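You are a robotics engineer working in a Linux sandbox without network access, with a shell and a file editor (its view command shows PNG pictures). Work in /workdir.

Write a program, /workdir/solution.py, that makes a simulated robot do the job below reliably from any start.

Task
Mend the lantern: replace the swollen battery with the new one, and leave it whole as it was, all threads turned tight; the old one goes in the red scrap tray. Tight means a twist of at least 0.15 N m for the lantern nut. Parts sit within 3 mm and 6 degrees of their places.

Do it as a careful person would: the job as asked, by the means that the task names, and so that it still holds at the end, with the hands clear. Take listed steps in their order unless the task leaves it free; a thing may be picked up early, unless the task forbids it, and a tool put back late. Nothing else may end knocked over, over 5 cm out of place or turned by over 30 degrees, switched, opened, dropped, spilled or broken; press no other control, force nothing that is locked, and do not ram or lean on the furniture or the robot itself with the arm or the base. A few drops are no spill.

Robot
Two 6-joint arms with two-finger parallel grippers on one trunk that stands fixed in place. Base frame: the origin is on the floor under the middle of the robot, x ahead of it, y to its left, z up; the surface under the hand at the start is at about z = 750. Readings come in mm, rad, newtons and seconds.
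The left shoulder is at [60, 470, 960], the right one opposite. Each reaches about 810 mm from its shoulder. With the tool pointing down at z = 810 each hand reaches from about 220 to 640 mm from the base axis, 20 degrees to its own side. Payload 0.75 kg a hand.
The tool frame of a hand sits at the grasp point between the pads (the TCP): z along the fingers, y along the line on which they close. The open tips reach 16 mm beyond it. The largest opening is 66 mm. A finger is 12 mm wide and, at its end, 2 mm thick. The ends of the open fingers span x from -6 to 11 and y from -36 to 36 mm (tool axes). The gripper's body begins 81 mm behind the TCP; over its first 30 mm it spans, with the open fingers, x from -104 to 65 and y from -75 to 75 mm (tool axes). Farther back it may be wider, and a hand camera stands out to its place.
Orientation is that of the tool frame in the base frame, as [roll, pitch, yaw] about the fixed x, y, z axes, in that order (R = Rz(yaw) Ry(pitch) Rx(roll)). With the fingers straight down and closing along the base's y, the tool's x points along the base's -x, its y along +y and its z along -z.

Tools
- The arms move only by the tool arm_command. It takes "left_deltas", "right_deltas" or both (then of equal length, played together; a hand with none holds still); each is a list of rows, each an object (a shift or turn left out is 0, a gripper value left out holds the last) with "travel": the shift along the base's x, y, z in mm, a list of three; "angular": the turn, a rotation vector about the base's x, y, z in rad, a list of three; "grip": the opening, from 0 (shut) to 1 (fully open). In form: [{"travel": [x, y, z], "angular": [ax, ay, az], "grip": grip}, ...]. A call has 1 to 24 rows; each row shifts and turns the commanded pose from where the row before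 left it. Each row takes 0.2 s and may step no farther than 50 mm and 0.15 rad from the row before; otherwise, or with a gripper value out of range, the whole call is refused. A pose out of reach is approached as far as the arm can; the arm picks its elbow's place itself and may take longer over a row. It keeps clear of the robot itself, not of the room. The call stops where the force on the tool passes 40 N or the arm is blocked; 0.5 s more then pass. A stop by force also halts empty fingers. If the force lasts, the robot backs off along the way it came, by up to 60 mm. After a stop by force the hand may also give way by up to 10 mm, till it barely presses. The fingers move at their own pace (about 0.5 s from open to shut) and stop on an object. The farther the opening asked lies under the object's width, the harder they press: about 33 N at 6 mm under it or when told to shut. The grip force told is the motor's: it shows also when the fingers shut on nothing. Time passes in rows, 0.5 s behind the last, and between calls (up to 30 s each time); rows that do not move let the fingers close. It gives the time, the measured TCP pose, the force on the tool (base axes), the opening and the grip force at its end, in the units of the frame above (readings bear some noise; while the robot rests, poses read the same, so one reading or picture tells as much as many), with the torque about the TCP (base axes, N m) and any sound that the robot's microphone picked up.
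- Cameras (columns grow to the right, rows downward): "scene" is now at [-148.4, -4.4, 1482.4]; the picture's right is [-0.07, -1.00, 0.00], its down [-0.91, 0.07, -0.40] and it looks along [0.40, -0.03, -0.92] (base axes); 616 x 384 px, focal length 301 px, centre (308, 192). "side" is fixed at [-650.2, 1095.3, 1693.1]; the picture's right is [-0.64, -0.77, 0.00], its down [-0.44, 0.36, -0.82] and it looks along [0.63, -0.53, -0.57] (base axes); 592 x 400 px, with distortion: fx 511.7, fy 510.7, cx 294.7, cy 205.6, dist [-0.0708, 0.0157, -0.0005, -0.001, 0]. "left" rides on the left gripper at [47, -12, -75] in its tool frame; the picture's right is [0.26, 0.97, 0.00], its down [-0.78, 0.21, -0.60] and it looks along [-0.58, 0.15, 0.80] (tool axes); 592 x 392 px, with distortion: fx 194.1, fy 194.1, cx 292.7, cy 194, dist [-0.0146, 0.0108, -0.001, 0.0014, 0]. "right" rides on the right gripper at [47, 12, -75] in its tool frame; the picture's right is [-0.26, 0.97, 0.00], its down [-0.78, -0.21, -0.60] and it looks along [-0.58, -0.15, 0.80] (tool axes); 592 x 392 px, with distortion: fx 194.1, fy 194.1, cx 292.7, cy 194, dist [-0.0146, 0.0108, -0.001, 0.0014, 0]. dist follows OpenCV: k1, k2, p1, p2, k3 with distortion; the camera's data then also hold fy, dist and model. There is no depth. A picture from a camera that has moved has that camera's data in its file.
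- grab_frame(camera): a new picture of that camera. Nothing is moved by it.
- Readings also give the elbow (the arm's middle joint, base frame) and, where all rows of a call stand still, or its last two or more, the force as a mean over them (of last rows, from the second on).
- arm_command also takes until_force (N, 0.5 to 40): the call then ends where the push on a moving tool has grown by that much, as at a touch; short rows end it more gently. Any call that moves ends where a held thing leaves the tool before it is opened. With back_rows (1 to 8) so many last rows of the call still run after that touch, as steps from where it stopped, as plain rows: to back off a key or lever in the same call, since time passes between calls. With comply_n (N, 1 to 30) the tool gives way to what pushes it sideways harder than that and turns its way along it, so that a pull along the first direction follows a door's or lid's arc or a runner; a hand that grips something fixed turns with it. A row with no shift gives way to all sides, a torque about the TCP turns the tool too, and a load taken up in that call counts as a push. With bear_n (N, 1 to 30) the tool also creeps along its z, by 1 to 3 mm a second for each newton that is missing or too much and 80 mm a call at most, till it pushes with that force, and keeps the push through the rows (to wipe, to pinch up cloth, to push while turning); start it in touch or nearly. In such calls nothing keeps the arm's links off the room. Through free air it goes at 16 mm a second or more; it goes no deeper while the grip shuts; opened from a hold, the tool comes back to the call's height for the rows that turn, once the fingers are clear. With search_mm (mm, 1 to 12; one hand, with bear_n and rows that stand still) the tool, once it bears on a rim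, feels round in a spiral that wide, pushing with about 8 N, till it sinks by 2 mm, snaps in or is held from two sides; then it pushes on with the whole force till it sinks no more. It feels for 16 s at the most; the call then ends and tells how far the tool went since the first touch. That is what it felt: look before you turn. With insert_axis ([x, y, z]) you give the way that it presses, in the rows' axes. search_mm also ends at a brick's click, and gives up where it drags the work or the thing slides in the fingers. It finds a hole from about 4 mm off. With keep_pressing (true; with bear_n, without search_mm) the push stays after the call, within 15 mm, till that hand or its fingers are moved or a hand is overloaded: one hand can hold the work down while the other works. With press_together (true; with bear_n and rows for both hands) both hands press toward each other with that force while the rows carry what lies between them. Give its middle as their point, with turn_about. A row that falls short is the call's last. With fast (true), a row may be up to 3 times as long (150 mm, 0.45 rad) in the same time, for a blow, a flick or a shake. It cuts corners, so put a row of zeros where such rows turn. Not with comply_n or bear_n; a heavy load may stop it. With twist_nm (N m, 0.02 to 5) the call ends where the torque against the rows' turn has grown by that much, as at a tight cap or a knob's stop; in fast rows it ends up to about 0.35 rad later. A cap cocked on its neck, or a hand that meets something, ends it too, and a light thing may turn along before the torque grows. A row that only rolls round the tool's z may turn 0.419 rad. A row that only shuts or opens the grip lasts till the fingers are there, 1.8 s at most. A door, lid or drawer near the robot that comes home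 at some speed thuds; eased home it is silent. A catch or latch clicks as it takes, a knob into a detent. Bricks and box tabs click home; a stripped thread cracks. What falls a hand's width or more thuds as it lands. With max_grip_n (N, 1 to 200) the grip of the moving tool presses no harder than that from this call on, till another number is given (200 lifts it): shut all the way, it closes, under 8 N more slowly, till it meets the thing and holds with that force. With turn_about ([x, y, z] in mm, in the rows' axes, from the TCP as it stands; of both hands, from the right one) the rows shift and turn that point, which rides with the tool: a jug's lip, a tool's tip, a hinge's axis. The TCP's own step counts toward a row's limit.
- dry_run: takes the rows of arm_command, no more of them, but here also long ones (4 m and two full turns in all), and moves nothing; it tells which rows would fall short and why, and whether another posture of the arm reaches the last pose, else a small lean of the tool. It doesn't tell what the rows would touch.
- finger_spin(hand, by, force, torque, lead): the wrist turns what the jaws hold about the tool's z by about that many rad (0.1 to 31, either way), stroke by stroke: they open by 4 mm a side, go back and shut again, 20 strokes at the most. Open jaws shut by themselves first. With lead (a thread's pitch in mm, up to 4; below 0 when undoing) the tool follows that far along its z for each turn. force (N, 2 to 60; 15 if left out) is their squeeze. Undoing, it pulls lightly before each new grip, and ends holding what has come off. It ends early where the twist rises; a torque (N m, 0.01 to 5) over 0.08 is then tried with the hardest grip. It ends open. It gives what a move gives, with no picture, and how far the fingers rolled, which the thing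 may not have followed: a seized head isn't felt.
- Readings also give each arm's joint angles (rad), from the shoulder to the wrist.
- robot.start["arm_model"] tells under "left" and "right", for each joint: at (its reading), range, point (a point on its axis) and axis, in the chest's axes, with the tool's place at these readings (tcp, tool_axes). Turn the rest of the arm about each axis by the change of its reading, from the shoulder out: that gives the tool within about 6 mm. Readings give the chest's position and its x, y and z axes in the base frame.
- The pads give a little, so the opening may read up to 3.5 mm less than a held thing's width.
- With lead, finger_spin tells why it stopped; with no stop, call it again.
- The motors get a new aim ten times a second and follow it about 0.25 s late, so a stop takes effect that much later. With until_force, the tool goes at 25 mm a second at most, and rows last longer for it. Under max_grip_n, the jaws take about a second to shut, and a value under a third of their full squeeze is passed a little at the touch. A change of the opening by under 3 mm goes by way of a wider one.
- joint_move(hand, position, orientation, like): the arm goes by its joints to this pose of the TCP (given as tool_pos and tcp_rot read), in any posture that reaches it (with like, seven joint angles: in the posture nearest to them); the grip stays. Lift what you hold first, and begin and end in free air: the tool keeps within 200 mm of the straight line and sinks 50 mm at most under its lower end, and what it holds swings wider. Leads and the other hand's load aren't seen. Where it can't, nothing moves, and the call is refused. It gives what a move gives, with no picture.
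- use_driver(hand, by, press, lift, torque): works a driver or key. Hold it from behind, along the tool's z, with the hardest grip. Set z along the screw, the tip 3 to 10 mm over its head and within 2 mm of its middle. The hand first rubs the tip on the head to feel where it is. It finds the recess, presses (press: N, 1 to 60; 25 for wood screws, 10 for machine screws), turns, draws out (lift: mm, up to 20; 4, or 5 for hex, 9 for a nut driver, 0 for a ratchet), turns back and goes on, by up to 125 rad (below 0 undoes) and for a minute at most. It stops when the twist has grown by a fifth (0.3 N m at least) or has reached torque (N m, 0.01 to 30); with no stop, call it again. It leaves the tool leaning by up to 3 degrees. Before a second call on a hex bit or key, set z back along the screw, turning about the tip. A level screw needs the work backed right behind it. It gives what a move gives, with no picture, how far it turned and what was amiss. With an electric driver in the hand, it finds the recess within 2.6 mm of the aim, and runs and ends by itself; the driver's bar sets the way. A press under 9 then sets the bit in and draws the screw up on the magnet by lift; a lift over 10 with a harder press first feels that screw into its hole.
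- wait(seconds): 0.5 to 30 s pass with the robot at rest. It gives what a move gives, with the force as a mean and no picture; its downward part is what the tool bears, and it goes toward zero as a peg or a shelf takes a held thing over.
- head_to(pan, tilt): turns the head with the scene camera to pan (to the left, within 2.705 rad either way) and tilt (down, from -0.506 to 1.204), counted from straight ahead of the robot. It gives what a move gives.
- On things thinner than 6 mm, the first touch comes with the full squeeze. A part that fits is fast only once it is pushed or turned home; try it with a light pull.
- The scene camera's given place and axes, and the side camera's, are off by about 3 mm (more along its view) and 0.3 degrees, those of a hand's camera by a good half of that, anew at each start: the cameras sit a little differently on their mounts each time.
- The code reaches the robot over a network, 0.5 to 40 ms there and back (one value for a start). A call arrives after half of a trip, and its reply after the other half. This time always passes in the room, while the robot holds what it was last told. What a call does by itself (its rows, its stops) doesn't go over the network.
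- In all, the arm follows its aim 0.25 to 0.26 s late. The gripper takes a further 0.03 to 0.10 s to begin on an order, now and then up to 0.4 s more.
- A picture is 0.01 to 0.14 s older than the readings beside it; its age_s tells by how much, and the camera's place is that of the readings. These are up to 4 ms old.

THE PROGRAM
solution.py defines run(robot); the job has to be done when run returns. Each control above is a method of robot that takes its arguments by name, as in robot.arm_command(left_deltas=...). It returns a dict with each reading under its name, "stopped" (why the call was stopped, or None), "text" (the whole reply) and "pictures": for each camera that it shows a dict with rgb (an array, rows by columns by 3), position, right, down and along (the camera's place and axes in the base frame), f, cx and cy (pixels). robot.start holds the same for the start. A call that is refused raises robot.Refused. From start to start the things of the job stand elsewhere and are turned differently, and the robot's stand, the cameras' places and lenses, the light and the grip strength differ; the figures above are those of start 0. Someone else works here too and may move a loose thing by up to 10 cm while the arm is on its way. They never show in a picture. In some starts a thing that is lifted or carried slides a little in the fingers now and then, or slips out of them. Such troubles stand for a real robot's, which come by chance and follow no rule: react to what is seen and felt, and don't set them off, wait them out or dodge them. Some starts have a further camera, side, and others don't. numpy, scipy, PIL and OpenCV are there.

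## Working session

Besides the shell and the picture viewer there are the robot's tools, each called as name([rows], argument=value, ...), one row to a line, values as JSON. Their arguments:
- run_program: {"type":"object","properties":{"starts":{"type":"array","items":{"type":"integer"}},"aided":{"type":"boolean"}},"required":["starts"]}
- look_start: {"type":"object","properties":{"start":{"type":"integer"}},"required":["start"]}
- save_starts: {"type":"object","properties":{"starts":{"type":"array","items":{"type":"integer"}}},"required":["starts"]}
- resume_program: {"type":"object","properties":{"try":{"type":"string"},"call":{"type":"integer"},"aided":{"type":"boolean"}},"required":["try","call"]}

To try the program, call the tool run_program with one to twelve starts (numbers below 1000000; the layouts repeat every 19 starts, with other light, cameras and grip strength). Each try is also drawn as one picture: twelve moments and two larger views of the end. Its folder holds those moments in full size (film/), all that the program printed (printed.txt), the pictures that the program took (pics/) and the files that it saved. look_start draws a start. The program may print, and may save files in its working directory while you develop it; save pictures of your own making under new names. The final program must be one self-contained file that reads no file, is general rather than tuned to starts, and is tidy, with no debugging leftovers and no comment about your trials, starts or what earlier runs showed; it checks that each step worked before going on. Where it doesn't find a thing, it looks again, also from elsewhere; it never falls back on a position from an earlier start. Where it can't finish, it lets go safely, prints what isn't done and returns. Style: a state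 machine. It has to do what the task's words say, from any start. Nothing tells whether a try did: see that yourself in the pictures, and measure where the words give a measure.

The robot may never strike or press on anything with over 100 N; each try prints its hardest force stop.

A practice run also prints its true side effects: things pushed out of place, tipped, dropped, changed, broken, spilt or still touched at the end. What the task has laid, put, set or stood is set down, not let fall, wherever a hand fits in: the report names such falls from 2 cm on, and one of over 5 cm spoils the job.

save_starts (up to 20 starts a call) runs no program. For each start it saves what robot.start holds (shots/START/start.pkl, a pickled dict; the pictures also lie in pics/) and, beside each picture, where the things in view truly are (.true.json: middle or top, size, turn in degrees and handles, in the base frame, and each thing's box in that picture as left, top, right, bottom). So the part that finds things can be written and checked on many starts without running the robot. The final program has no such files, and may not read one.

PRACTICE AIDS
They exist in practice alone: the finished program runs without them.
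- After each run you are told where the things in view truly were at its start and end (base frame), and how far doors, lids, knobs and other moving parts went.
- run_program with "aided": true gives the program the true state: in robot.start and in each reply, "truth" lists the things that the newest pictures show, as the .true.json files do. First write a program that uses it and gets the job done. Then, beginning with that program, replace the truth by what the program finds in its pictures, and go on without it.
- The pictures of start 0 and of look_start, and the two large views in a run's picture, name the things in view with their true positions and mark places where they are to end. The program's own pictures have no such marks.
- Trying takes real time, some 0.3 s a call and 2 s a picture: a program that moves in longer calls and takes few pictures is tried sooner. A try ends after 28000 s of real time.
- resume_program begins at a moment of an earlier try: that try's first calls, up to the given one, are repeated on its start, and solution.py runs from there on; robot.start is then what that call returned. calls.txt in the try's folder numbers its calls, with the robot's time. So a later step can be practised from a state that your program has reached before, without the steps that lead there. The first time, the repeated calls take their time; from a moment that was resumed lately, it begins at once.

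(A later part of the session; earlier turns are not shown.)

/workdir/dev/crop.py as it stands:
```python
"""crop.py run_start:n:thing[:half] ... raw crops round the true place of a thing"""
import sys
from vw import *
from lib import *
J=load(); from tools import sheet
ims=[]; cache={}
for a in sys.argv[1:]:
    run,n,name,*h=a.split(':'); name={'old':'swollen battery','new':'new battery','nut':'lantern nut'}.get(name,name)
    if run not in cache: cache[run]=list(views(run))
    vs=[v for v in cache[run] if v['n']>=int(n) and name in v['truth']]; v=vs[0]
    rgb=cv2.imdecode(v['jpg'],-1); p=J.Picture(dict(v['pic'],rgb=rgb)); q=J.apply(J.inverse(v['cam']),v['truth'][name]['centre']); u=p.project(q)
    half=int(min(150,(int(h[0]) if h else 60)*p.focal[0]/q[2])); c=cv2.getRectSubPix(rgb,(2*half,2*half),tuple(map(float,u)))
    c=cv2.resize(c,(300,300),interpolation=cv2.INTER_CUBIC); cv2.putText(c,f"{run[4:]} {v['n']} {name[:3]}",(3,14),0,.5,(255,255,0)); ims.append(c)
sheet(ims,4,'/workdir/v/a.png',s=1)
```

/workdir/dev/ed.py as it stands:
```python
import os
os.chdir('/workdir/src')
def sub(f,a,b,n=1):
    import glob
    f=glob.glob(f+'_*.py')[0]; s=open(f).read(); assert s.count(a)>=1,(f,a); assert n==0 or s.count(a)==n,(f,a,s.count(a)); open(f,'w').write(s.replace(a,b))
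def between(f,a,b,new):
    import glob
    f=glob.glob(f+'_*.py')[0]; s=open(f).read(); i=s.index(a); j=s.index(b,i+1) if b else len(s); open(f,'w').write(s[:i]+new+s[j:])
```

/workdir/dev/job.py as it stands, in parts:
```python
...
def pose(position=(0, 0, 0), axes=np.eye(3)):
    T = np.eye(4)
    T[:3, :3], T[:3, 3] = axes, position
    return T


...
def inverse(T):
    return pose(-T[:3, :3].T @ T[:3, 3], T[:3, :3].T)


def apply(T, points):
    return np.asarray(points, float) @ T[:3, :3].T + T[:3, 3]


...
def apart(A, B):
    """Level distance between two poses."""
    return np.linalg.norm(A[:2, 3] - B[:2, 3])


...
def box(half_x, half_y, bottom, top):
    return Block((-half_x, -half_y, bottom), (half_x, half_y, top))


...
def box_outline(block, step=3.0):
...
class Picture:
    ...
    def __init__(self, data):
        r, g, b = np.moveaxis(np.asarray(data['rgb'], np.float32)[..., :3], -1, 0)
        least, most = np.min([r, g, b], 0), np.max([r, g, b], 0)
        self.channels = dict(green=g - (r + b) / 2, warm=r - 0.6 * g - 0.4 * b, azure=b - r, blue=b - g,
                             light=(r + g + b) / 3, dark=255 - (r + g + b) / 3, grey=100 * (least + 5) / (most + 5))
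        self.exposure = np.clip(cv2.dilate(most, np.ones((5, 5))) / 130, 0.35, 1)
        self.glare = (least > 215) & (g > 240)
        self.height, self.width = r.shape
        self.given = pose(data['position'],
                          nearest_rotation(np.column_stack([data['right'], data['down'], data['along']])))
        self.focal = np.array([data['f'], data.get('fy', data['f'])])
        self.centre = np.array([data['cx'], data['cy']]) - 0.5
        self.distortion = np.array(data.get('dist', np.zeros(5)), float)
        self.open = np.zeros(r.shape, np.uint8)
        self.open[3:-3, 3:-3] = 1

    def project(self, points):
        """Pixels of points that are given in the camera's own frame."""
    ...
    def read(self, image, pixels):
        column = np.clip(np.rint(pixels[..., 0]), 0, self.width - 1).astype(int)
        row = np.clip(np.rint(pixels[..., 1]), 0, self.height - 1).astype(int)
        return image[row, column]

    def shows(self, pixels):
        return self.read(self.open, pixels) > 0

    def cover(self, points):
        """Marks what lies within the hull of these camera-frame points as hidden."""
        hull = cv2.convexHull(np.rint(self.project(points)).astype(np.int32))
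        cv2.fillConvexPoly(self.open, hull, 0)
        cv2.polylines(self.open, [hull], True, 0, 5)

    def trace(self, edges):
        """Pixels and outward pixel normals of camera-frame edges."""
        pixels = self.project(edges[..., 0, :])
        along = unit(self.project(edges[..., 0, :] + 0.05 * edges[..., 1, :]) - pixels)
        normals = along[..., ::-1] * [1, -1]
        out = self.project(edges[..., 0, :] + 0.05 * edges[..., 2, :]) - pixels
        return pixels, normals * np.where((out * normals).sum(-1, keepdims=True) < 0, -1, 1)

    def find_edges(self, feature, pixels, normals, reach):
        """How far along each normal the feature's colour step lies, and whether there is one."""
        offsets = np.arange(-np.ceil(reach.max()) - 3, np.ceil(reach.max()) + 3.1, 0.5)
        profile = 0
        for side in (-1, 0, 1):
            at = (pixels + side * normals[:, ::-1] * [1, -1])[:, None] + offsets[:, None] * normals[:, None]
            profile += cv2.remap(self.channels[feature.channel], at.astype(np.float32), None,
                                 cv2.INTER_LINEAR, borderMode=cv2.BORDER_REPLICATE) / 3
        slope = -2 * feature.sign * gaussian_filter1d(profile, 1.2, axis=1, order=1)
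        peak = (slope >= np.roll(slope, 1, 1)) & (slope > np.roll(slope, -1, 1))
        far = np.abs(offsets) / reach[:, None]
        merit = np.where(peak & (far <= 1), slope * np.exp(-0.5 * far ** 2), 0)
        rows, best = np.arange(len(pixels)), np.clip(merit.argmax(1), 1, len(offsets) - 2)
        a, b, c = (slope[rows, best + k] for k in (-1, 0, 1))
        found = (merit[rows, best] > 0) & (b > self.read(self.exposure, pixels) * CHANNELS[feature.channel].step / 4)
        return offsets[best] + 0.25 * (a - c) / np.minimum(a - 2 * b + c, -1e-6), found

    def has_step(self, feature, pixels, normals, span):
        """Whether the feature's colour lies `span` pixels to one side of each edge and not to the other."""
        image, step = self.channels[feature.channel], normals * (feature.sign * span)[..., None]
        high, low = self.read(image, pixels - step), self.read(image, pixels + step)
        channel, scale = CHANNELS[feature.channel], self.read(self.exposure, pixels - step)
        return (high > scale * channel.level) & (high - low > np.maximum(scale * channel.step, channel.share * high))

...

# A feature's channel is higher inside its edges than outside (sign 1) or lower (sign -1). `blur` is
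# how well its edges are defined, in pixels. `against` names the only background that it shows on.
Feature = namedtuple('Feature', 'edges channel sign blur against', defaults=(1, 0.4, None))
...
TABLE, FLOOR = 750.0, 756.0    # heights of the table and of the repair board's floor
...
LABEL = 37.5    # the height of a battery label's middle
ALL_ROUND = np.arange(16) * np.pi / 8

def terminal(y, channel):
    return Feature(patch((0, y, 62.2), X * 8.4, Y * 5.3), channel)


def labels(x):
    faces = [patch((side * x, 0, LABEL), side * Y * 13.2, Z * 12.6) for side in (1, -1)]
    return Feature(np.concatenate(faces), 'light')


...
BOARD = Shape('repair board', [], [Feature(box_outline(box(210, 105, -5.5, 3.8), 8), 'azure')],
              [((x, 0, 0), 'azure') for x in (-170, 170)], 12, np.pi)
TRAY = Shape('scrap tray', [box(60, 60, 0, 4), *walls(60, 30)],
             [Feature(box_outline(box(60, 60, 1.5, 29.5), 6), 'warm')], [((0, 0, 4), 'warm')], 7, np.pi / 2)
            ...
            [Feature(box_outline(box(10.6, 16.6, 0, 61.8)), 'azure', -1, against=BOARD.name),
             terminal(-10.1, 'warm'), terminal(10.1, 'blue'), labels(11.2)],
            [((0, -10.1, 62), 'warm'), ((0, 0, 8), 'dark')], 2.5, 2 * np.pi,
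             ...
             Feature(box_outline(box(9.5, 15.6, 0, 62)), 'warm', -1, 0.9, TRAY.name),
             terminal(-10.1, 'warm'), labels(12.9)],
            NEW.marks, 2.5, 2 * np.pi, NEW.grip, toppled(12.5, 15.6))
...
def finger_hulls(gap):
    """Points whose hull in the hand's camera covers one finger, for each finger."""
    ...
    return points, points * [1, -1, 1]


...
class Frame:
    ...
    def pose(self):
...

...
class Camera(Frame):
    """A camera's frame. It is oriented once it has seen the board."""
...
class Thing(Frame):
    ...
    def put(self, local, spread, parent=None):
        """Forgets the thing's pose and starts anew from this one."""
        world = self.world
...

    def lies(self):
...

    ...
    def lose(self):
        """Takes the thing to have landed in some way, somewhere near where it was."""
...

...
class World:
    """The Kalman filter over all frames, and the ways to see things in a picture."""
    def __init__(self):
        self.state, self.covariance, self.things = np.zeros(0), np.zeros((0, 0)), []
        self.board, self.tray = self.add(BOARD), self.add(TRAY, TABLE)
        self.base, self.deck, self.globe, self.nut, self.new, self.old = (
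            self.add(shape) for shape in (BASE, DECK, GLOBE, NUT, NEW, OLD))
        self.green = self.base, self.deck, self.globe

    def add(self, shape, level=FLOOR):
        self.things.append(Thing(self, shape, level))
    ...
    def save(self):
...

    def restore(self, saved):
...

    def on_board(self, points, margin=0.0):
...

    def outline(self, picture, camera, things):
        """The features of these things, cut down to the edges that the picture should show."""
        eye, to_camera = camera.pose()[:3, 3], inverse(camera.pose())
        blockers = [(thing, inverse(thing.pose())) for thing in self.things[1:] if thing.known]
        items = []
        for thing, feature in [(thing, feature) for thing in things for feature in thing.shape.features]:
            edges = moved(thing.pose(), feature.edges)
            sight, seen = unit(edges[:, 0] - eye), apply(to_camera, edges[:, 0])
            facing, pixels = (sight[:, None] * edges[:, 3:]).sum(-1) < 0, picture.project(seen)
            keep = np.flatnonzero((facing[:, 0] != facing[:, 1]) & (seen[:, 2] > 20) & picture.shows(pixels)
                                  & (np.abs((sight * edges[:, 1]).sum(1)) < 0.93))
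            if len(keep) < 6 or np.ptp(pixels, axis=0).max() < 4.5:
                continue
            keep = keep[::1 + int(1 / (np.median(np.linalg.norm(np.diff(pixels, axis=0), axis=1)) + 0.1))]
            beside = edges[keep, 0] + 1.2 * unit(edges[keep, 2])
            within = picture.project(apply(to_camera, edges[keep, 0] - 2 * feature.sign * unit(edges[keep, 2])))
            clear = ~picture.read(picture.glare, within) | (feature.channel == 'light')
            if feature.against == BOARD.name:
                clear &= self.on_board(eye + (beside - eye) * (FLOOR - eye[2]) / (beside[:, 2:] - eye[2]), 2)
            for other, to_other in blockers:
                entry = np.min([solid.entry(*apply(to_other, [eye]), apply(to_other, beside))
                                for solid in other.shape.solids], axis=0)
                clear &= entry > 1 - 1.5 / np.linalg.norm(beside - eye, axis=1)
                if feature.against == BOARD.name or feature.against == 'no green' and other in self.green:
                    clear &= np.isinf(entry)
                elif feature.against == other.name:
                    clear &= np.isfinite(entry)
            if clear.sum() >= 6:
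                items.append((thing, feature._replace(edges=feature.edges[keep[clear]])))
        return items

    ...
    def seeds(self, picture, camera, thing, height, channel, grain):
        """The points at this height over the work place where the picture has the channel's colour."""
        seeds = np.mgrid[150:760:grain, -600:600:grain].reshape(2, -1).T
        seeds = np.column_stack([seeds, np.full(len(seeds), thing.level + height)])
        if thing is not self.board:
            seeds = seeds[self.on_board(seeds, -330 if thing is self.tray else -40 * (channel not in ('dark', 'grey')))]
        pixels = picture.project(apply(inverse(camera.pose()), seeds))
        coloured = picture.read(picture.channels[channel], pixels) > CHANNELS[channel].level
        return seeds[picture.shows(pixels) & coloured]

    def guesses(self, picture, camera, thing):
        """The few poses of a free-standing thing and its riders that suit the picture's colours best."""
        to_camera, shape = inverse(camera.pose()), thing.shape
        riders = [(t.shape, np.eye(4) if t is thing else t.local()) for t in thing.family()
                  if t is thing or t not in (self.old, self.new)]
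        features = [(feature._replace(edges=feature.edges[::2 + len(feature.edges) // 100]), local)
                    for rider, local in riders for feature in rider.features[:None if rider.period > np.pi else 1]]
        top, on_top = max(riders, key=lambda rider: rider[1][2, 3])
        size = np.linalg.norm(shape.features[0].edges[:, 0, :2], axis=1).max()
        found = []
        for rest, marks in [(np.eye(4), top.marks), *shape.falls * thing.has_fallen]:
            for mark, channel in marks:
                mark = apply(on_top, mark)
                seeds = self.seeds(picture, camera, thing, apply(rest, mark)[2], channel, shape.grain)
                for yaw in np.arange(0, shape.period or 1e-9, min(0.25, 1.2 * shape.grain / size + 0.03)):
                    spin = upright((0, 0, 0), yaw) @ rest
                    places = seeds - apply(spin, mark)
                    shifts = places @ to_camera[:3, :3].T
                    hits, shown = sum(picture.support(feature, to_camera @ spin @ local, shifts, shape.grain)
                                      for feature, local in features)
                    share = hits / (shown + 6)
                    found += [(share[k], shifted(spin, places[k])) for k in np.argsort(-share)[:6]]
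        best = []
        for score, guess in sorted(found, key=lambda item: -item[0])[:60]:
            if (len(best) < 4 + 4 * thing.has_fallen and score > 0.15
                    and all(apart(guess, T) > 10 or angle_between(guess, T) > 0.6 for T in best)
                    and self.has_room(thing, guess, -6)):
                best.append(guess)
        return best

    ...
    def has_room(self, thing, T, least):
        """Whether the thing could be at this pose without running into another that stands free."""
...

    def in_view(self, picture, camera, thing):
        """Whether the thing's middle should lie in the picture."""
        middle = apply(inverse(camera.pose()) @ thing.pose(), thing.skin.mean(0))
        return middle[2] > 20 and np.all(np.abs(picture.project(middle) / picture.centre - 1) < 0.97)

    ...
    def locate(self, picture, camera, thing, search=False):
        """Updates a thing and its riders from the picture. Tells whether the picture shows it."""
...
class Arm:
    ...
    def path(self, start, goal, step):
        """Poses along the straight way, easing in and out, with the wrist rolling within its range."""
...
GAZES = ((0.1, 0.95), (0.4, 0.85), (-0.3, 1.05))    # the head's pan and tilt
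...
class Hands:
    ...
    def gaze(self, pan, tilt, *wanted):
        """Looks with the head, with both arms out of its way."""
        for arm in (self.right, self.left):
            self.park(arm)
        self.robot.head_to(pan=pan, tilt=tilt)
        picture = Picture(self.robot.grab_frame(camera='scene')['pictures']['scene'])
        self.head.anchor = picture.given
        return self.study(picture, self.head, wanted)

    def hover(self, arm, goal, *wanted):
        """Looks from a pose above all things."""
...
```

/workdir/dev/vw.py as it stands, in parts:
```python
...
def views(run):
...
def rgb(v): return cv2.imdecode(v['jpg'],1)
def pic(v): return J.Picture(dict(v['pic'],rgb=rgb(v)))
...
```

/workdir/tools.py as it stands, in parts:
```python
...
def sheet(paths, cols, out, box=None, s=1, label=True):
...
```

View /workdir/v/a.png

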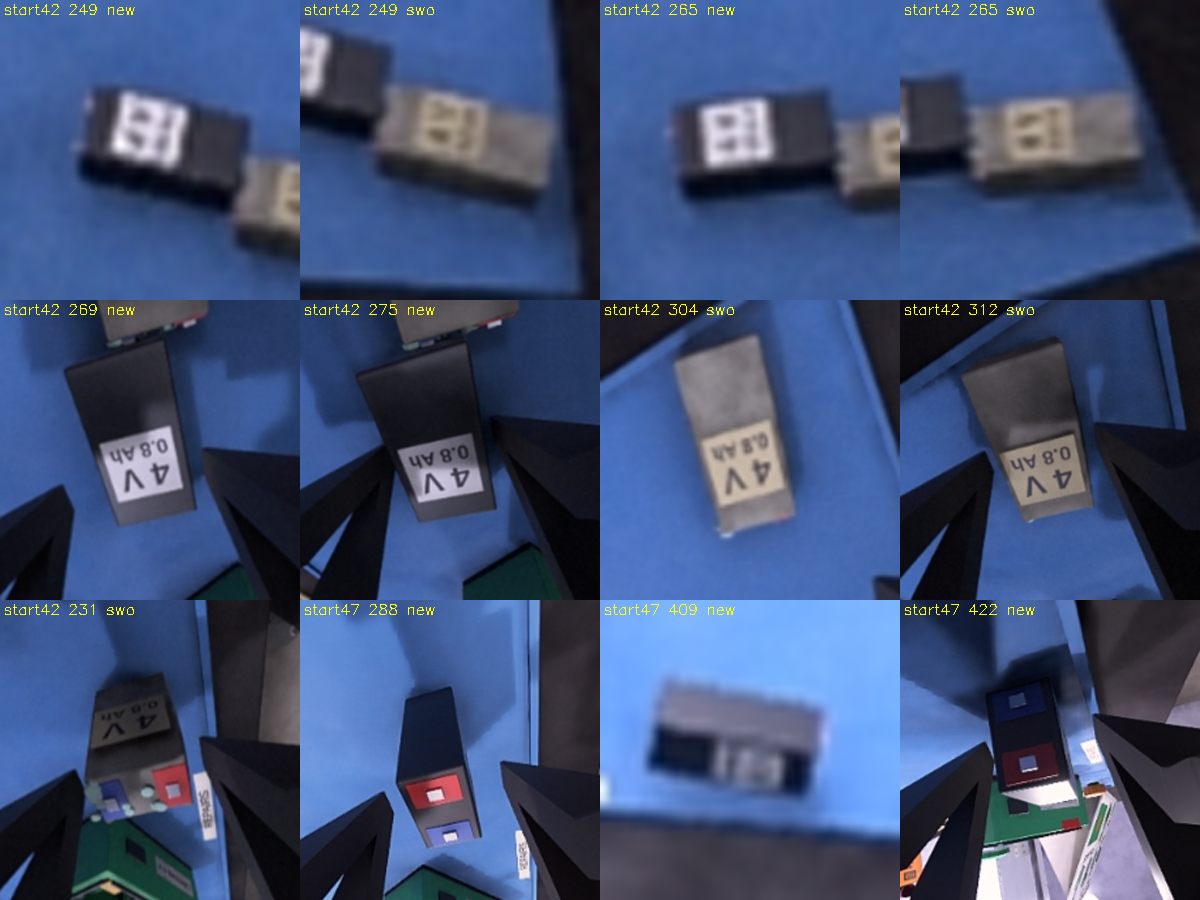

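```bash
cd /workdir/dev; cat > t_tint.py <<'E'
from vw import *
import os
np.set_printoptions(linewidth=200,suppress=True,precision=2)
res={}
for run in sorted(os.listdir('../runs')):
    if run[:3] not in ('016','017','023','027') or not os.path.exists(f'../runs/{run}/views.pkl'): continue
    for v in views(run):
        for name,sh in (('new battery',J.NEW),('swollen battery',J.OLD)):
            T=v['things'].get(name); tr=v['truth'].get(name)
            if T is None or not tr or np.linalg.norm(J.apply(T,[0,0,32])-tr['centre'])>16: continue
            if any(J.apart(T,v['things'][o])<50 for o in ('lantern base','scrap tray')): continue
            p=pic(v); P=J.apply(J.inverse(v['cam'])@T,np.mgrid[-5:6:5,-10:11:5,8:55:5].reshape(3,-1).T); u=p.project(P)
            if v['gap'] is not None:
                for h in J.finger_hulls(v['gap']): p.cover(J.apply(J.inverse(v['cam'])@v['tool'],h))
            if p.shows(u).mean()<.9 or P[:,2].min()<20: continue
            c=p.read(rgb(v).astype(float),u[p.shows(u)]); r,g,b=c.T
            res.setdefault((name,v['gap'] is None),[]).append((np.median((r-b)/(r+b+10)),(r-b).sum()/(r+b+10).sum(),np.median(c.mean(1)),run,v['n']))
for k,a in sorted(res.items()):
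    print(k,len(a)); 
    for i in range(3): print('   ',np.percentile([x[i] for x in a],[0,1,5,25,50,75,95,99,100]))
pickle.dump(res,open('/tmp/tint.pkl','wb'))
E
OMP_NUM_THREADS=1 python t_tint.py; python crop.py 027_start36:244:old:90 027_start36:255:old:90 027_start36:261:old:90 027_start36:273:old:90 027_start30:288:old:90 027_start30:299:old:90 027_start30:305:old:90 027_start30:317:old:90 027_start26:300:new:90 027_start26:309:new:90 027_start26:321:new:90 023_start53:125:nut:90
```

```text
('new battery', False) 971
    [-0.41 -0.36 -0.32 -0.23 -0.16 -0.1   0.01  0.16  0.52]
    [-0.34 -0.33 -0.27 -0.2  -0.13 -0.07  0.05  0.16  0.49]
    [ 12.33  25.28  38.67  59.83  83.   109.25 153.   175.27 254.33]
('new battery', True) 128
    [-0.39 -0.37 -0.26 -0.18 -0.16 -0.13 -0.1  -0.06 -0.05]
    [-0.31 -0.24 -0.18 -0.13 -0.05 -0.03 -0.01  0.04  0.06]
    [ 19.5   20.05  20.67  40.58  82.33  97.71 124.09 131.13 135.33]
('swollen battery', False) 247
    [-0.04 -0.03 -0.03  0.    0.03  0.06  0.08  0.1   0.13]
    [-0.03 -0.02 -0.01  0.02  0.05  0.06  0.09  0.11  0.13]
    [ 23.17  27.2   36.87  71.92 100.   149.58 190.57 195.94 204.67]
('swollen battery', True) 11
    [0.01 0.01 0.01 0.02 0.02 0.02 0.06 0.07 0.07]
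    [-0.01 -0.01 -0.01  0.01  0.01  0.02  0.05  0.06  0.06]
    [ 41.33  41.4   41.67  60.33 224.67 225.17 226.33 226.6  226.67]
```

View /workdir/v/a.png

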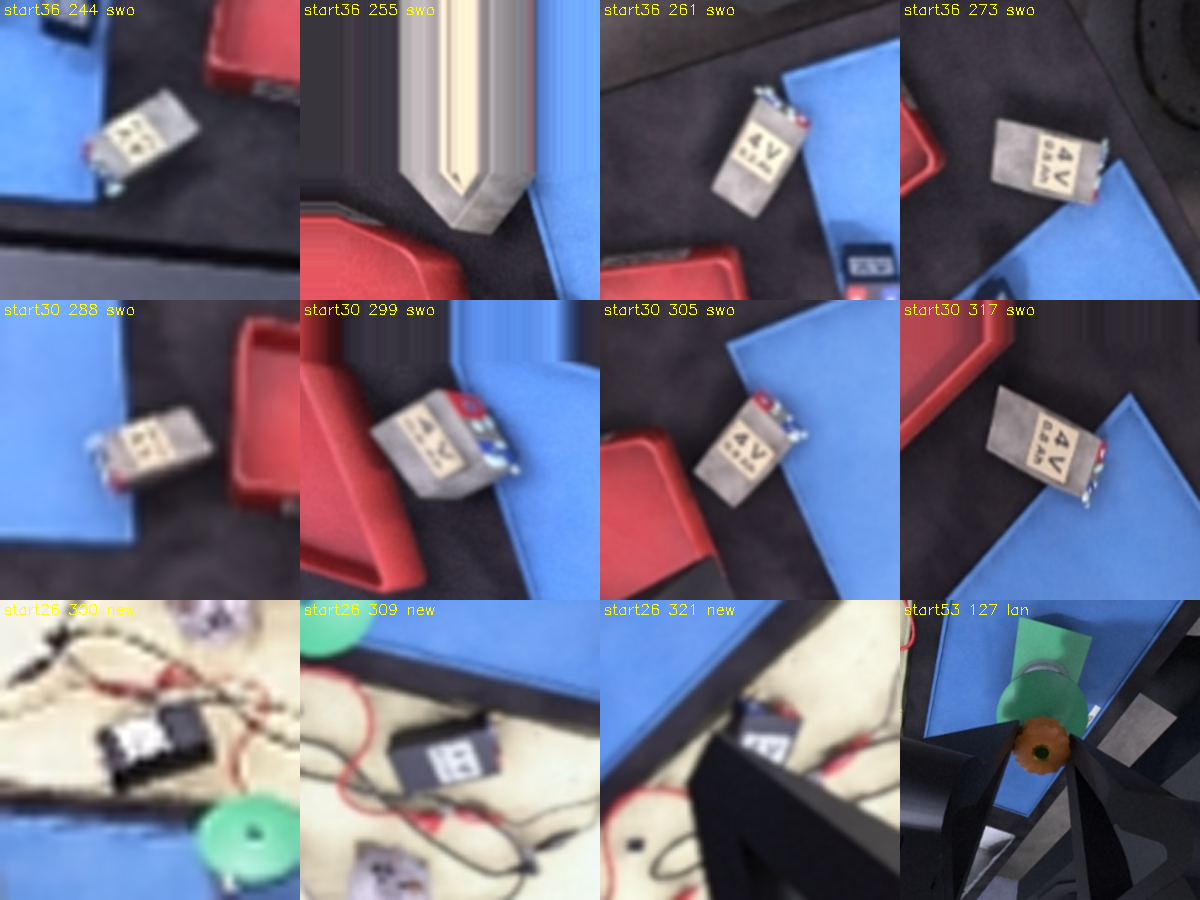

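```bash
cd /workdir/dev; python - <<'E'
from ed import *
sub('b',"""        slope = -2 * feature.sign * gaussian_filter1d(profile, 1.2, axis=1, order=1)
""","""        slope = -2 * gaussian_filter1d(profile, 1.2, axis=1, order=1)
        slope = feature.sign * slope if feature.sign else np.abs(slope)
""")
sub('b',"""normals * (feature.sign * span)[..., None]
        high, low = self.read(image, pixels - step), self.read(image, pixels + step)
""","""normals * ((feature.sign or 1) * span)[..., None]
        sides = self.read(image, pixels - step), self.read(image, pixels + step)
        low, high = sides[::-1] if feature.sign else np.sort(sides, axis=0)
""")
sub('b',"""        self.glare = (least > 215) & (g > 240)
""","""        self.glare, self.tint = (least > 215) & (g > 240), (r - b) / (r + b + 10)
""")
sub('b',"""    def trace(self, edges):""","""    def changes(self, earlier):
        \"\"\"The pixels near which this picture differs from an earlier one from the same place.\"\"\"
        changed = False
        for name in ('light', 'warm'):
            now, before = self.channels[name], earlier.channels[name]
            changed |= np.abs(now - np.clip(now, cv2.erode(before, None), cv2.dilate(before, None))) > 30
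        return cv2.dilate(changed.astype(np.uint8), np.ones((15, 15))) > 0

    def trace(self, edges):""")
sub('c',"""# A feature's channel is higher inside its edges than outside (sign 1) or lower (sign -1). `blur` is
# how well its edges are defined, in pixels. `against` names the only background that it shows on.""",
"""# A feature's channel is higher inside its edges than outside (sign 1), lower (-1) or either (0). `blur`
# is how well its edges are defined, in pixels. `against` names the only background that it shows on.""")
sub('c',"""             terminal(-10.1, 'warm'), terminal(10.1, 'blue'), labels(11.2)],""",
"""             Feature(box_outline(box(10.6, 16.6, 0, 61.8)), 'light', 0, against='table'),
             terminal(-10.1, 'warm'), terminal(10.1, 'blue'), labels(11.2)],""")
sub('c',"""             terminal(-10.1, 'warm'), labels(12.9)],""",
"""             Feature(box_outline(box(9.5, 15.6, 0, 62)), 'light', 0, 0.9, 'table'),
             terminal(-10.1, 'warm'), labels(12.9)],""")
sub('d',"""        self.green = self.base, self.deck, self.globe
""","""        self.green = self.base, self.deck, self.globe
        self.first_picture = self.changes = None    # the head's first picture, and where its last like one differs
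""")
sub('d',"""    def outline(self, picture, camera, things):""","""    def note_changes(self, picture):
        self.first_picture = self.first_picture or picture
        self.changes = picture.changes(self.first_picture)

    def has_changed(self, points):
        picture = self.first_picture
        return picture.read(self.changes, picture.project(apply(inverse(picture.given), points)))

    def outline(self, picture, camera, things):""")
sub('d',"""            if feature.against == BOARD.name:
                clear &= self.on_board(eye + (beside - eye) * (FLOOR - eye[2]) / (beside[:, 2:] - eye[2]), 2)
""","""            ground = eye + (beside - eye) * (FLOOR - eye[2]) / (beside[:, 2:] - eye[2])
            if feature.against == BOARD.name:
                clear &= self.on_board(ground, 2)
            elif feature.against == 'table':
                clear &= ~self.on_board(ground, -2) & thing.has_fallen & (thing.parent is None)
""")
sub('d',"""                if feature.against == BOARD.name or feature.against == 'no green' and other in self.green:""",
"""                if feature.against in (BOARD.name, 'table') or feature.against == 'no green' and other in self.green:""")
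between('d',"""        seeds = np.mgrid[150:760:grain, -600:600:grain].reshape(2, -1).T""","""        coloured = picture.read(picture.channels[channel]""",
"""        seeds = np.mgrid[150:760:grain, -600:600:grain, 0:1].reshape(3, -1).T + Z * thing.level
        if thing.has_fallen:
            seeds[~self.on_board(seeds), 2] = TABLE
            seeds = seeds[self.on_board(seeds) | self.has_changed(seeds + Z * height)]
        elif thing is not self.board:
            seeds = seeds[self.on_board(seeds, -330 if thing is self.tray else -40 * (channel != 'dark'))]
        seeds += Z * height
        pixels = picture.project(apply(inverse(camera.pose()), seeds))
""")
sub('d',"""                    for rider, local in riders for feature in rider.features[:None if rider.period > np.pi else 1]]""",
"""                    for rider, local in riders for feature in rider.features[:None if rider.falls else 1]
                    if feature.against != TRAY.name and (feature.against != 'table' or thing.has_fallen)]""")
sub('d',"""                seeds = self.seeds(picture, camera, thing, apply(rest, mark)[2], channel, shape.grain)
""","""                seeds = self.seeds(picture, camera, thing, apply(rest, mark)[2], channel, shape.grain)
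                is_off = ~self.on_board(seeds) & thing.has_fallen
                counts = {BOARD.name: ~is_off, 'table': is_off}
""")
sub('d',"""shifts, shape.grain)
                                      for feature, local in features)""","""shifts, shape.grain)
                                      * counts.get(feature.against, 1) for feature, local in features)""")
sub('d',"""                    and self.has_room(thing, guess, -6)):""","""                    and self.has_room(thing, guess, -6) and not self.is_twin(picture, camera, thing, guess)):""")
sub('d',"""    def in_view(self, picture""","""    def is_twin(self, picture, camera, thing, T):
        \"\"\"Whether it is the other battery that shows at this pose of a lost one: the old one has yellowed.\"\"\"
        tint = np.median(picture.read(picture.tint, picture.project(apply(inverse(camera.pose()) @ T, CORE))))
        return thing.has_fallen and thing is (self.new if tint > -0.03 else self.old)

    def in_view(self, picture""")
sub('c',"""ALL_ROUND =""","""CORE = np.mgrid[-5:6:5, -10:11:5, 8:55:5].reshape(3, -1).T    # points well within a battery
ALL_ROUND =""")
sub('g',"""        self.head.anchor = picture.given
""","""        self.head.anchor = picture.given
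        if (pan, tilt) == GAZES[0]:
            self.world.note_changes(picture)
""")
E
cat > t_off.py <<'E'
"""t_off.py run:n:thing ... search for a lost thing in saved views (the first head view is the reference)"""
import sys,time
from vw import *
from tools import sheet
from lib import overlay
np.set_printoptions(linewidth=200,suppress=True,precision=0)
ims=[]
for a in sys.argv[1:]:
    run,n,key=a.split(':'); V=views(run); heads=[v for v in V if v['tool'] is None]
    same=[v for v in heads if v['n']>=int(n) and np.allclose(v['pic']['along'],heads[0]['pic']['along'],atol=.02)][0]
    out=[]
    for v in [v for v in V if v['n']>=same['n']][:7]:
        w=J.World(); cam=J.Camera(w,v['cam'],[.001]*3+[.5]*3); cam.oriented=True; t=getattr(w,key)
        for o in w.things:
            if o.name in v['things'] and o is not t: o.put(v['things'][o.name],np.zeros(6))
        last=[u for u in V if u['n']<same['n'] and t.name in u['things']][-1]
        t.put(last['things'][t.name],np.zeros(6)); t.lose()
        if len(a.split(':'))==3 and '42' in run: getattr(w,'new' if key=='old' else 'old').known=False
        w.note_changes(pic(heads[0])); w.note_changes(pic(same)); p=pic(v)
        if v['gap'] is not None:
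            for h in J.finger_hulls(v['gap']): p.cover(J.apply(J.inverse(v['cam'])@v['tool'],h))
        t0=time.time(); ok=w.locate(p,cam,t,True); tr=v['truth'].get(t.name); h=32 if 'batt' in t.name else 8 if 'nut' in t.name else 36
        out.append(f"{v['n']}{'h' if v['tool'] is None else ''}:"+(f"{J.apply(t.pose(),[0,0,h])-tr['centre'] if tr else 'FALSE?'}{'L' if t.lies() else ''}" if ok else '-' if tr else 'unseen')+f'({time.time()-t0:.0f}s)')
        if v is same:
            im=rgb(v).copy(); im[~w.changes]//=3; ims.append(im[40:330,100:520])
    print(a,*out,flush=True)
sheet(ims,3,'/workdir/v/a.png',s=1)
E
export OMP_NUM_THREADS=1; timeout 570 python t_off.py 027_start36:240:old 027_start30:284:old 027_start26:296:new 023_start53:135:nut 027_start42:243:old 027_start42:243:new
```

```text
027_start36:240:old 244h:-(47s) 246h:-(58s) 248h:-(60s) 250h:-(61s) 252h:-(54s) 255:-(21s) 261:[ 5.  5. -3.]L(18s)
```

View /workdir/v/a.png

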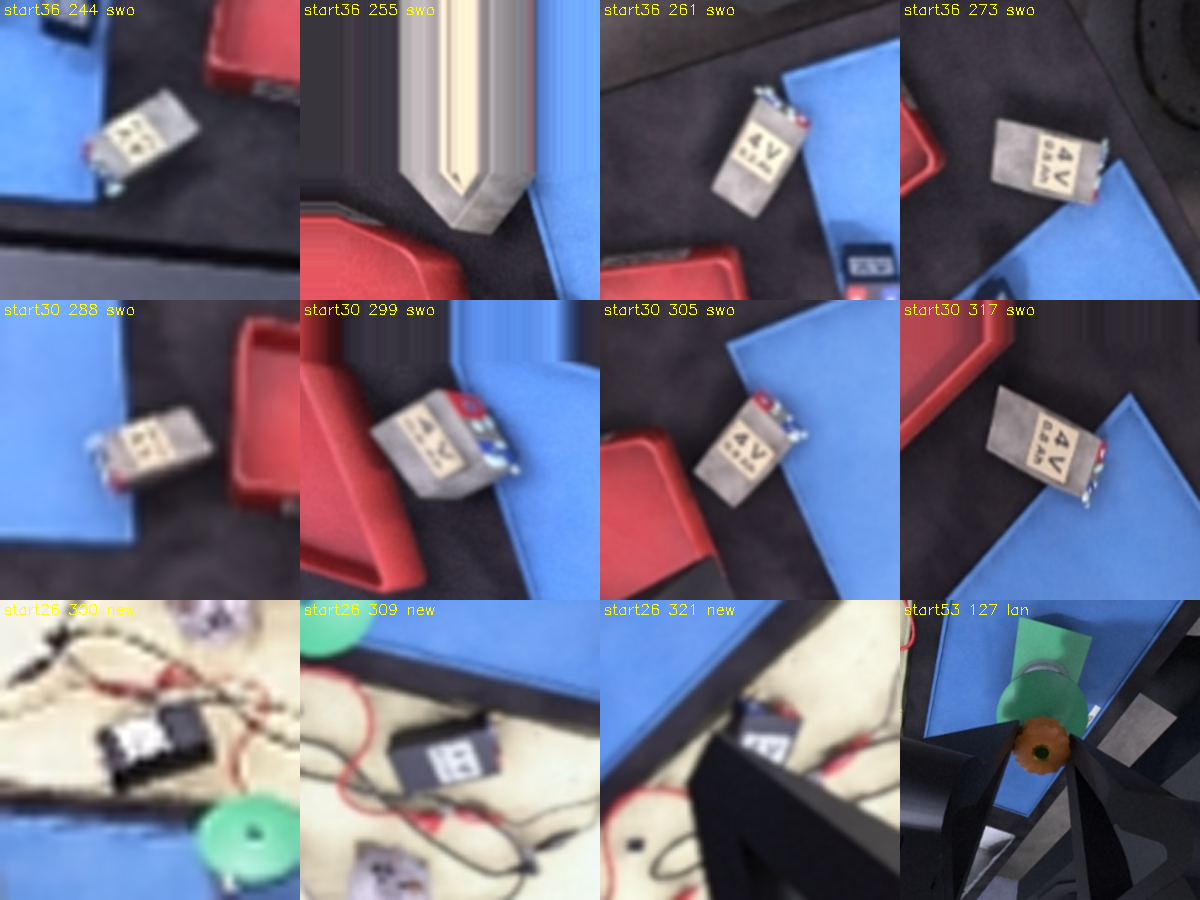

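```bash
cd /workdir/dev; cat > t_chg.py <<'E'
import sys
from vw import *
from tools import sheet
ims=[]
for a in sys.argv[1:]:
    run,n=a.split(':'); V=views(run); heads=[v for v in V if v['tool'] is None]
    same=[v for v in heads if v['n']>=int(n) and np.allclose(v['pic']['along'],heads[0]['pic']['along'],atol=.02)][0]
    print(heads[0]['n'],same['n'],np.round(np.array(same['pic']['along'])-heads[0]['pic']['along'],4),rgb(same).mean().round(1),rgb(heads[0]).mean().round(1))
    m=pic(same).changes(pic(heads[0])); im=rgb(same).copy(); im[~m]//=4; ims.append(im)
sheet(ims,2,'/workdir/v/a.png',s=.9)
E
python t_chg.py 027_start36:240 027_start30:284 027_start26:296 023_start53:135
```

```text
8 244 [0.0012 0.0002 0.0009] 122.0 120.3
8 288 [ 0.001  -0.0007  0.0006] 123.9 123.3
8 300 [0.0007 0.0008 0.0005] 107.5 106.3
8 138 [0.001  0.0003 0.0007] 64.4 64.4
```

View /workdir/v/a.png

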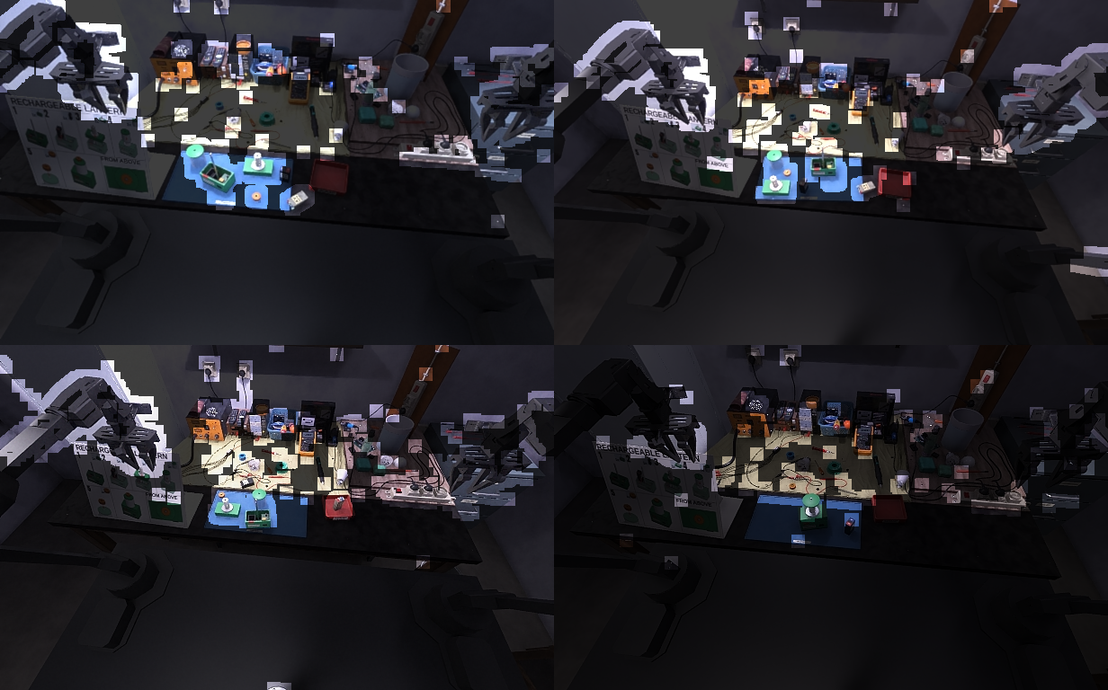

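```bash
cd /workdir/dev; python - <<'E'
from ed import *
between('b',"""        changed = False
""","""    def trace(self, edges):""","""        change = np.max([np.abs(cv2.blur(self.channels[name] - earlier.channels[name], (5, 5)))
                         for name in ('light', 'warm')], axis=0)
        return cv2.dilate(change, np.ones((9, 9))) > 30

""")
sub('d',"""self.on_board(seeds) | self.has_changed(seeds + Z * height)]""","""self.on_board(seeds) | self.on_board(seeds, -160) & self.has_changed(seeds + Z * height)]""")
E
python t_chg.py 027_start36:240 027_start30:284 027_start26:296 023_start53:135
```

```text
8 244 [0.0012 0.0002 0.0009] 122.0 120.3
8 288 [ 0.001  -0.0007  0.0006] 123.9 123.3
8 300 [0.0007 0.0008 0.0005] 107.5 106.3
8 138 [0.001  0.0003 0.0007] 64.4 64.4
```

View /workdir/v/a.png

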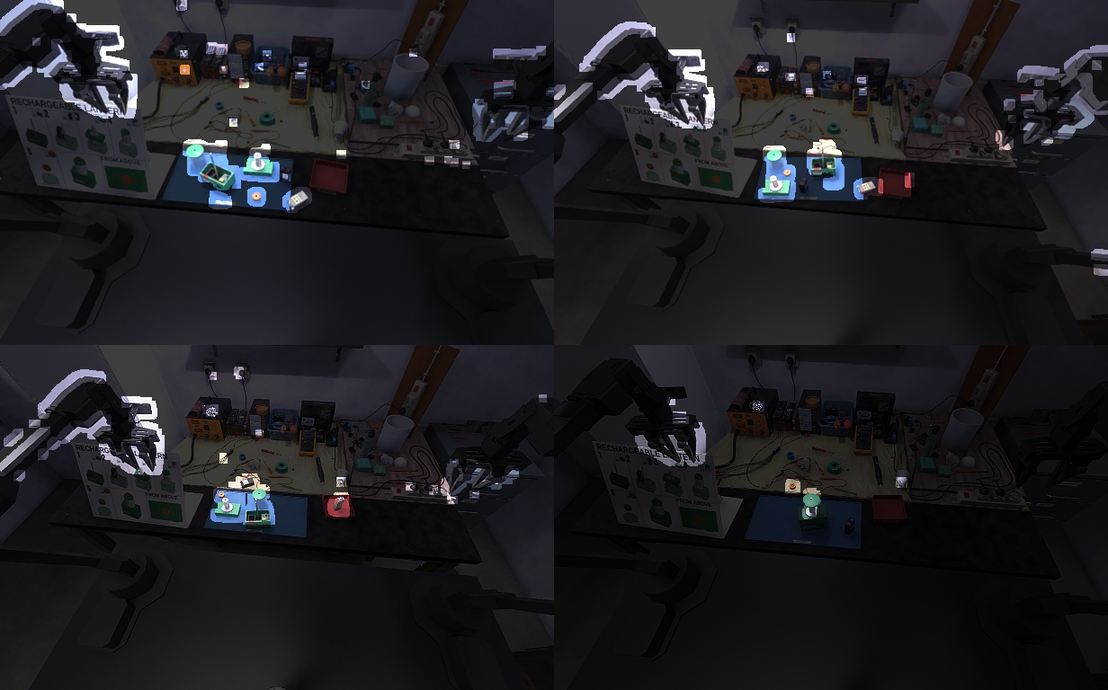

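```bash
cd /workdir/dev; sed -i "s/if v\['n'\]>=same\['n'\]\]\[:7\]/if v['n']>=same['n']][:9] if v['tool'] is not None or v['n']>same['n']+2 or v is same]/; s/for v in \[v for v in V if/for v in [v for v in [v for v in V if/" t_off.py; export OMP_NUM_THREADS=1; (timeout 570 python t_off.py 027_start36:240:old 027_start30:284:old 027_start42:243:old > /tmp/a.txt 2>&1 &); sleep 2; timeout 560 python t_off.py  027_start26:296:new 023_start53:135:nut 027_start42:243:new; sleep 10; cat /tmp/a.txt
```

```text
027_start26:296:new 300h:-(23s) 304h:-(24s) 306h:-(25s) 309:-(21s) 315:-(10s) 321:-(18s) 327:[ 1. -1. -1.]L(23s) 333:[ 2. -2.  1.]L(15s)
023_start53:135:nut 138h:-(0s) 142h:-(0s) 144h:-(0s) 147:-(0s) 153:-(0s) 159:-(0s) 165:-(0s) 171:-(0s)
027_start42:243:new 245h:[ 1. -4. -0.]L(21s) 249h:[ 0. -4.  1.]L(20s) 251:[ 3. -4. -1.]L(16s) 259h:[ 2. -3. -0.]L(19s) 261h:[-0. -3.  2.]L(20s) 263h:[ 2. -5.  0.]L(20s) 265h:[-0. -2.  1.]L(21s) 267:[ 3. -4. -0.]L(16s)
027_start36:240:old 244h:[ 8.  6. -4.]L(16s) 248h:[ 8.  5. -4.]L(17s) 250h:-(18s) 252h:-(18s) 255:-(15s) 261:[ 5.  5. -3.]L(12s) 267:-(16s) 273:[ 5.  5. -4.]L(21s)
027_start30:284:old 288h:-(25s) 292h:-(24s) 294h:-(24s) 296h:-(24s) 299:-(16s) 305:[ 1. -2. -4.]L(16s) 311:[  1. -11.  -7.]L(22s) 317:[-0. -2. -3.]L(21s)
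```

```bash
cd /workdir/dev; cat > t_dbg.py <<'E'
import sys
from vw import *
np.set_printoptions(linewidth=200,suppress=True,precision=0)
run,n,key=sys.argv[1].split(':'); V=views(run); heads=[v for v in V if v['tool'] is None]
same=[v for v in heads if v['n']>=int(n) and np.allclose(v['pic']['along'],heads[0]['pic']['along'],atol=.02)][0]
for v in [v for v in V if v['n'] in map(int,sys.argv[2:])]:
    w=J.World(); cam=J.Camera(w,v['cam'],[.001]*3+[.5]*3); cam.oriented=True; t=getattr(w,key)
    for o in w.things:
        if o.name in v['things'] and o is not t: o.put(v['things'][o.name],np.zeros(6))
    last=[u for u in V if u['n']<same['n'] and t.name in u['things']][-1]
    t.put(last['things'][t.name],np.zeros(6)); t.lose(); w.note_changes(pic(heads[0])); w.note_changes(pic(same)); p=pic(v); tr=v['truth'].get(t.name)
    print(v['n'],'lost at',t.pose()[:3,3],tr and (tr['centre'],tr['tilt']))
    for g in w.guesses(p,cam,t):
        sv=w.save(); t.put(g,J.ASKEW if g[2,2]<.5 else J.SLIDING*[1,1,2,*[t.shape.grain/3]*3]); s,c=w.fit(p,cam,lambda: w.outline(p,cam,[t])); print('   ',J.apply(g,[0,0,8 if key=='nut' else 32]),(g[:3,2]*10).round(),f'{s:.2f}',c,end=''); w.restore(sv)
    print()
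E
export OMP_NUM_THREADS=1; python t_dbg.py 023_start53:135:nut 138 142 147 153 159 171; python t_dbg.py 027_start30:284:old 288 292;  python t_dbg.py 027_start26:296:new 300 309; python crop.py 023_start53:138:nut:50 023_start53:147:nut:50 023_start53:153:nut:50 023_start53:159:nut:50
```

```text
138 lost at [361. 121. 919.] ([534.0, 238.0, 758.0], 180)
    [542. 240. 758.] [ 0.  0. 10.] 1.00 16
142 lost at [361. 121. 919.] ([534.0, 238.0, 758.0], 180)
    [542. 238. 758.] [ 0.  0. 10.] 1.00 16
147 lost at [361. 121. 919.] ([534.0, 238.0, 758.0], 180)
    [540. 238. 758.] [ 0.  0. 10.] 0.71 24
153 lost at [361. 121. 919.] ([534.0, 238.0, 758.0], 180)

159 lost at [361. 121. 919.] ([534.0, 238.0, 758.0], 180)
    [540. 238. 758.] [ 0.  0. 10.] 0.33 24    [334. -64. 764.] [ 0.  0. 10.] 0.57 7
171 lost at [361. 121. 919.] ([534.0, 238.0, 758.0], 180)
    [540. 236. 758.] [ 0.  0. 10.] 0.64 47
288 lost at [306. -11. 772.] ([329.0, -85.0, 768.0], 79)
    [330. -88. 766.] [ 3. -9.  0.] 0.44 45    [335. -98. 762.] [ 3. -9.  0.] 0.40 60    [334. -87. 762.] [-5.  8.  0.] 0.64 61    [ 328. -102.  762.] [10.  2.  0.] 0.46 63    [483. 118. 762.] [6. 8. 0.] 0.33 46    [488.  34. 762.] [ 7. -7.  0.] 0.43 51    [333. -93. 762.] [ 7. -7.  0.] 0.52 62    [338. -98. 766.] [ 3. -9.  0.] 0.50 34
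292 lost at [306. -11. 772.] ([329.0, -85.0, 768.0], 79)
    [332. -87. 762.] [-5.  8.  0.] 0.61 62    [ 337. -101.  762.] [ -1. -10.   0.] 0.51 61    [336. -93. 762.] [ 7. -7.  0.] 0.56 62    [ 338. -101.  766.] [ 3. -9.  0.] 0.41 34    [ 331. -109.  762.] [8. 6. 0.] 0.52 56    [335. -86. 762.] [ 3. -9.  0.] 0.54 61    [491.  27. 762.] [ 5. -9.  0.] 0.40 57    [331. -88. 762.] [ 5. -9.  0.] 0.54 61
300 lost at [501. 256. 776.] ([583.0, 225.0, 761.0], 90)

309 lost at [501. 256. 776.] ([583.0, 225.0, 761.0], 90)
    [595. 223. 767.] [ 1. 10.  0.] 0.41 104    [595. 223. 767.] [ 1. 10.  0.] 0.41 104    [595. 228. 761.] [-1. 10.  0.] 0.41 104    [586. 222. 761.] [ 5. -8.  0.] 0.52 104    [586. 222. 761.] [ 5. -8.  0.] 0.52 104    [578. 223. 761.] [5. 9. 0.] 0.38 104    [580. 232. 761.] [ 4. -9.  0.] 0.55 104    [580. 232. 761.] [ 4. -9.  0.] 0.55 104
```

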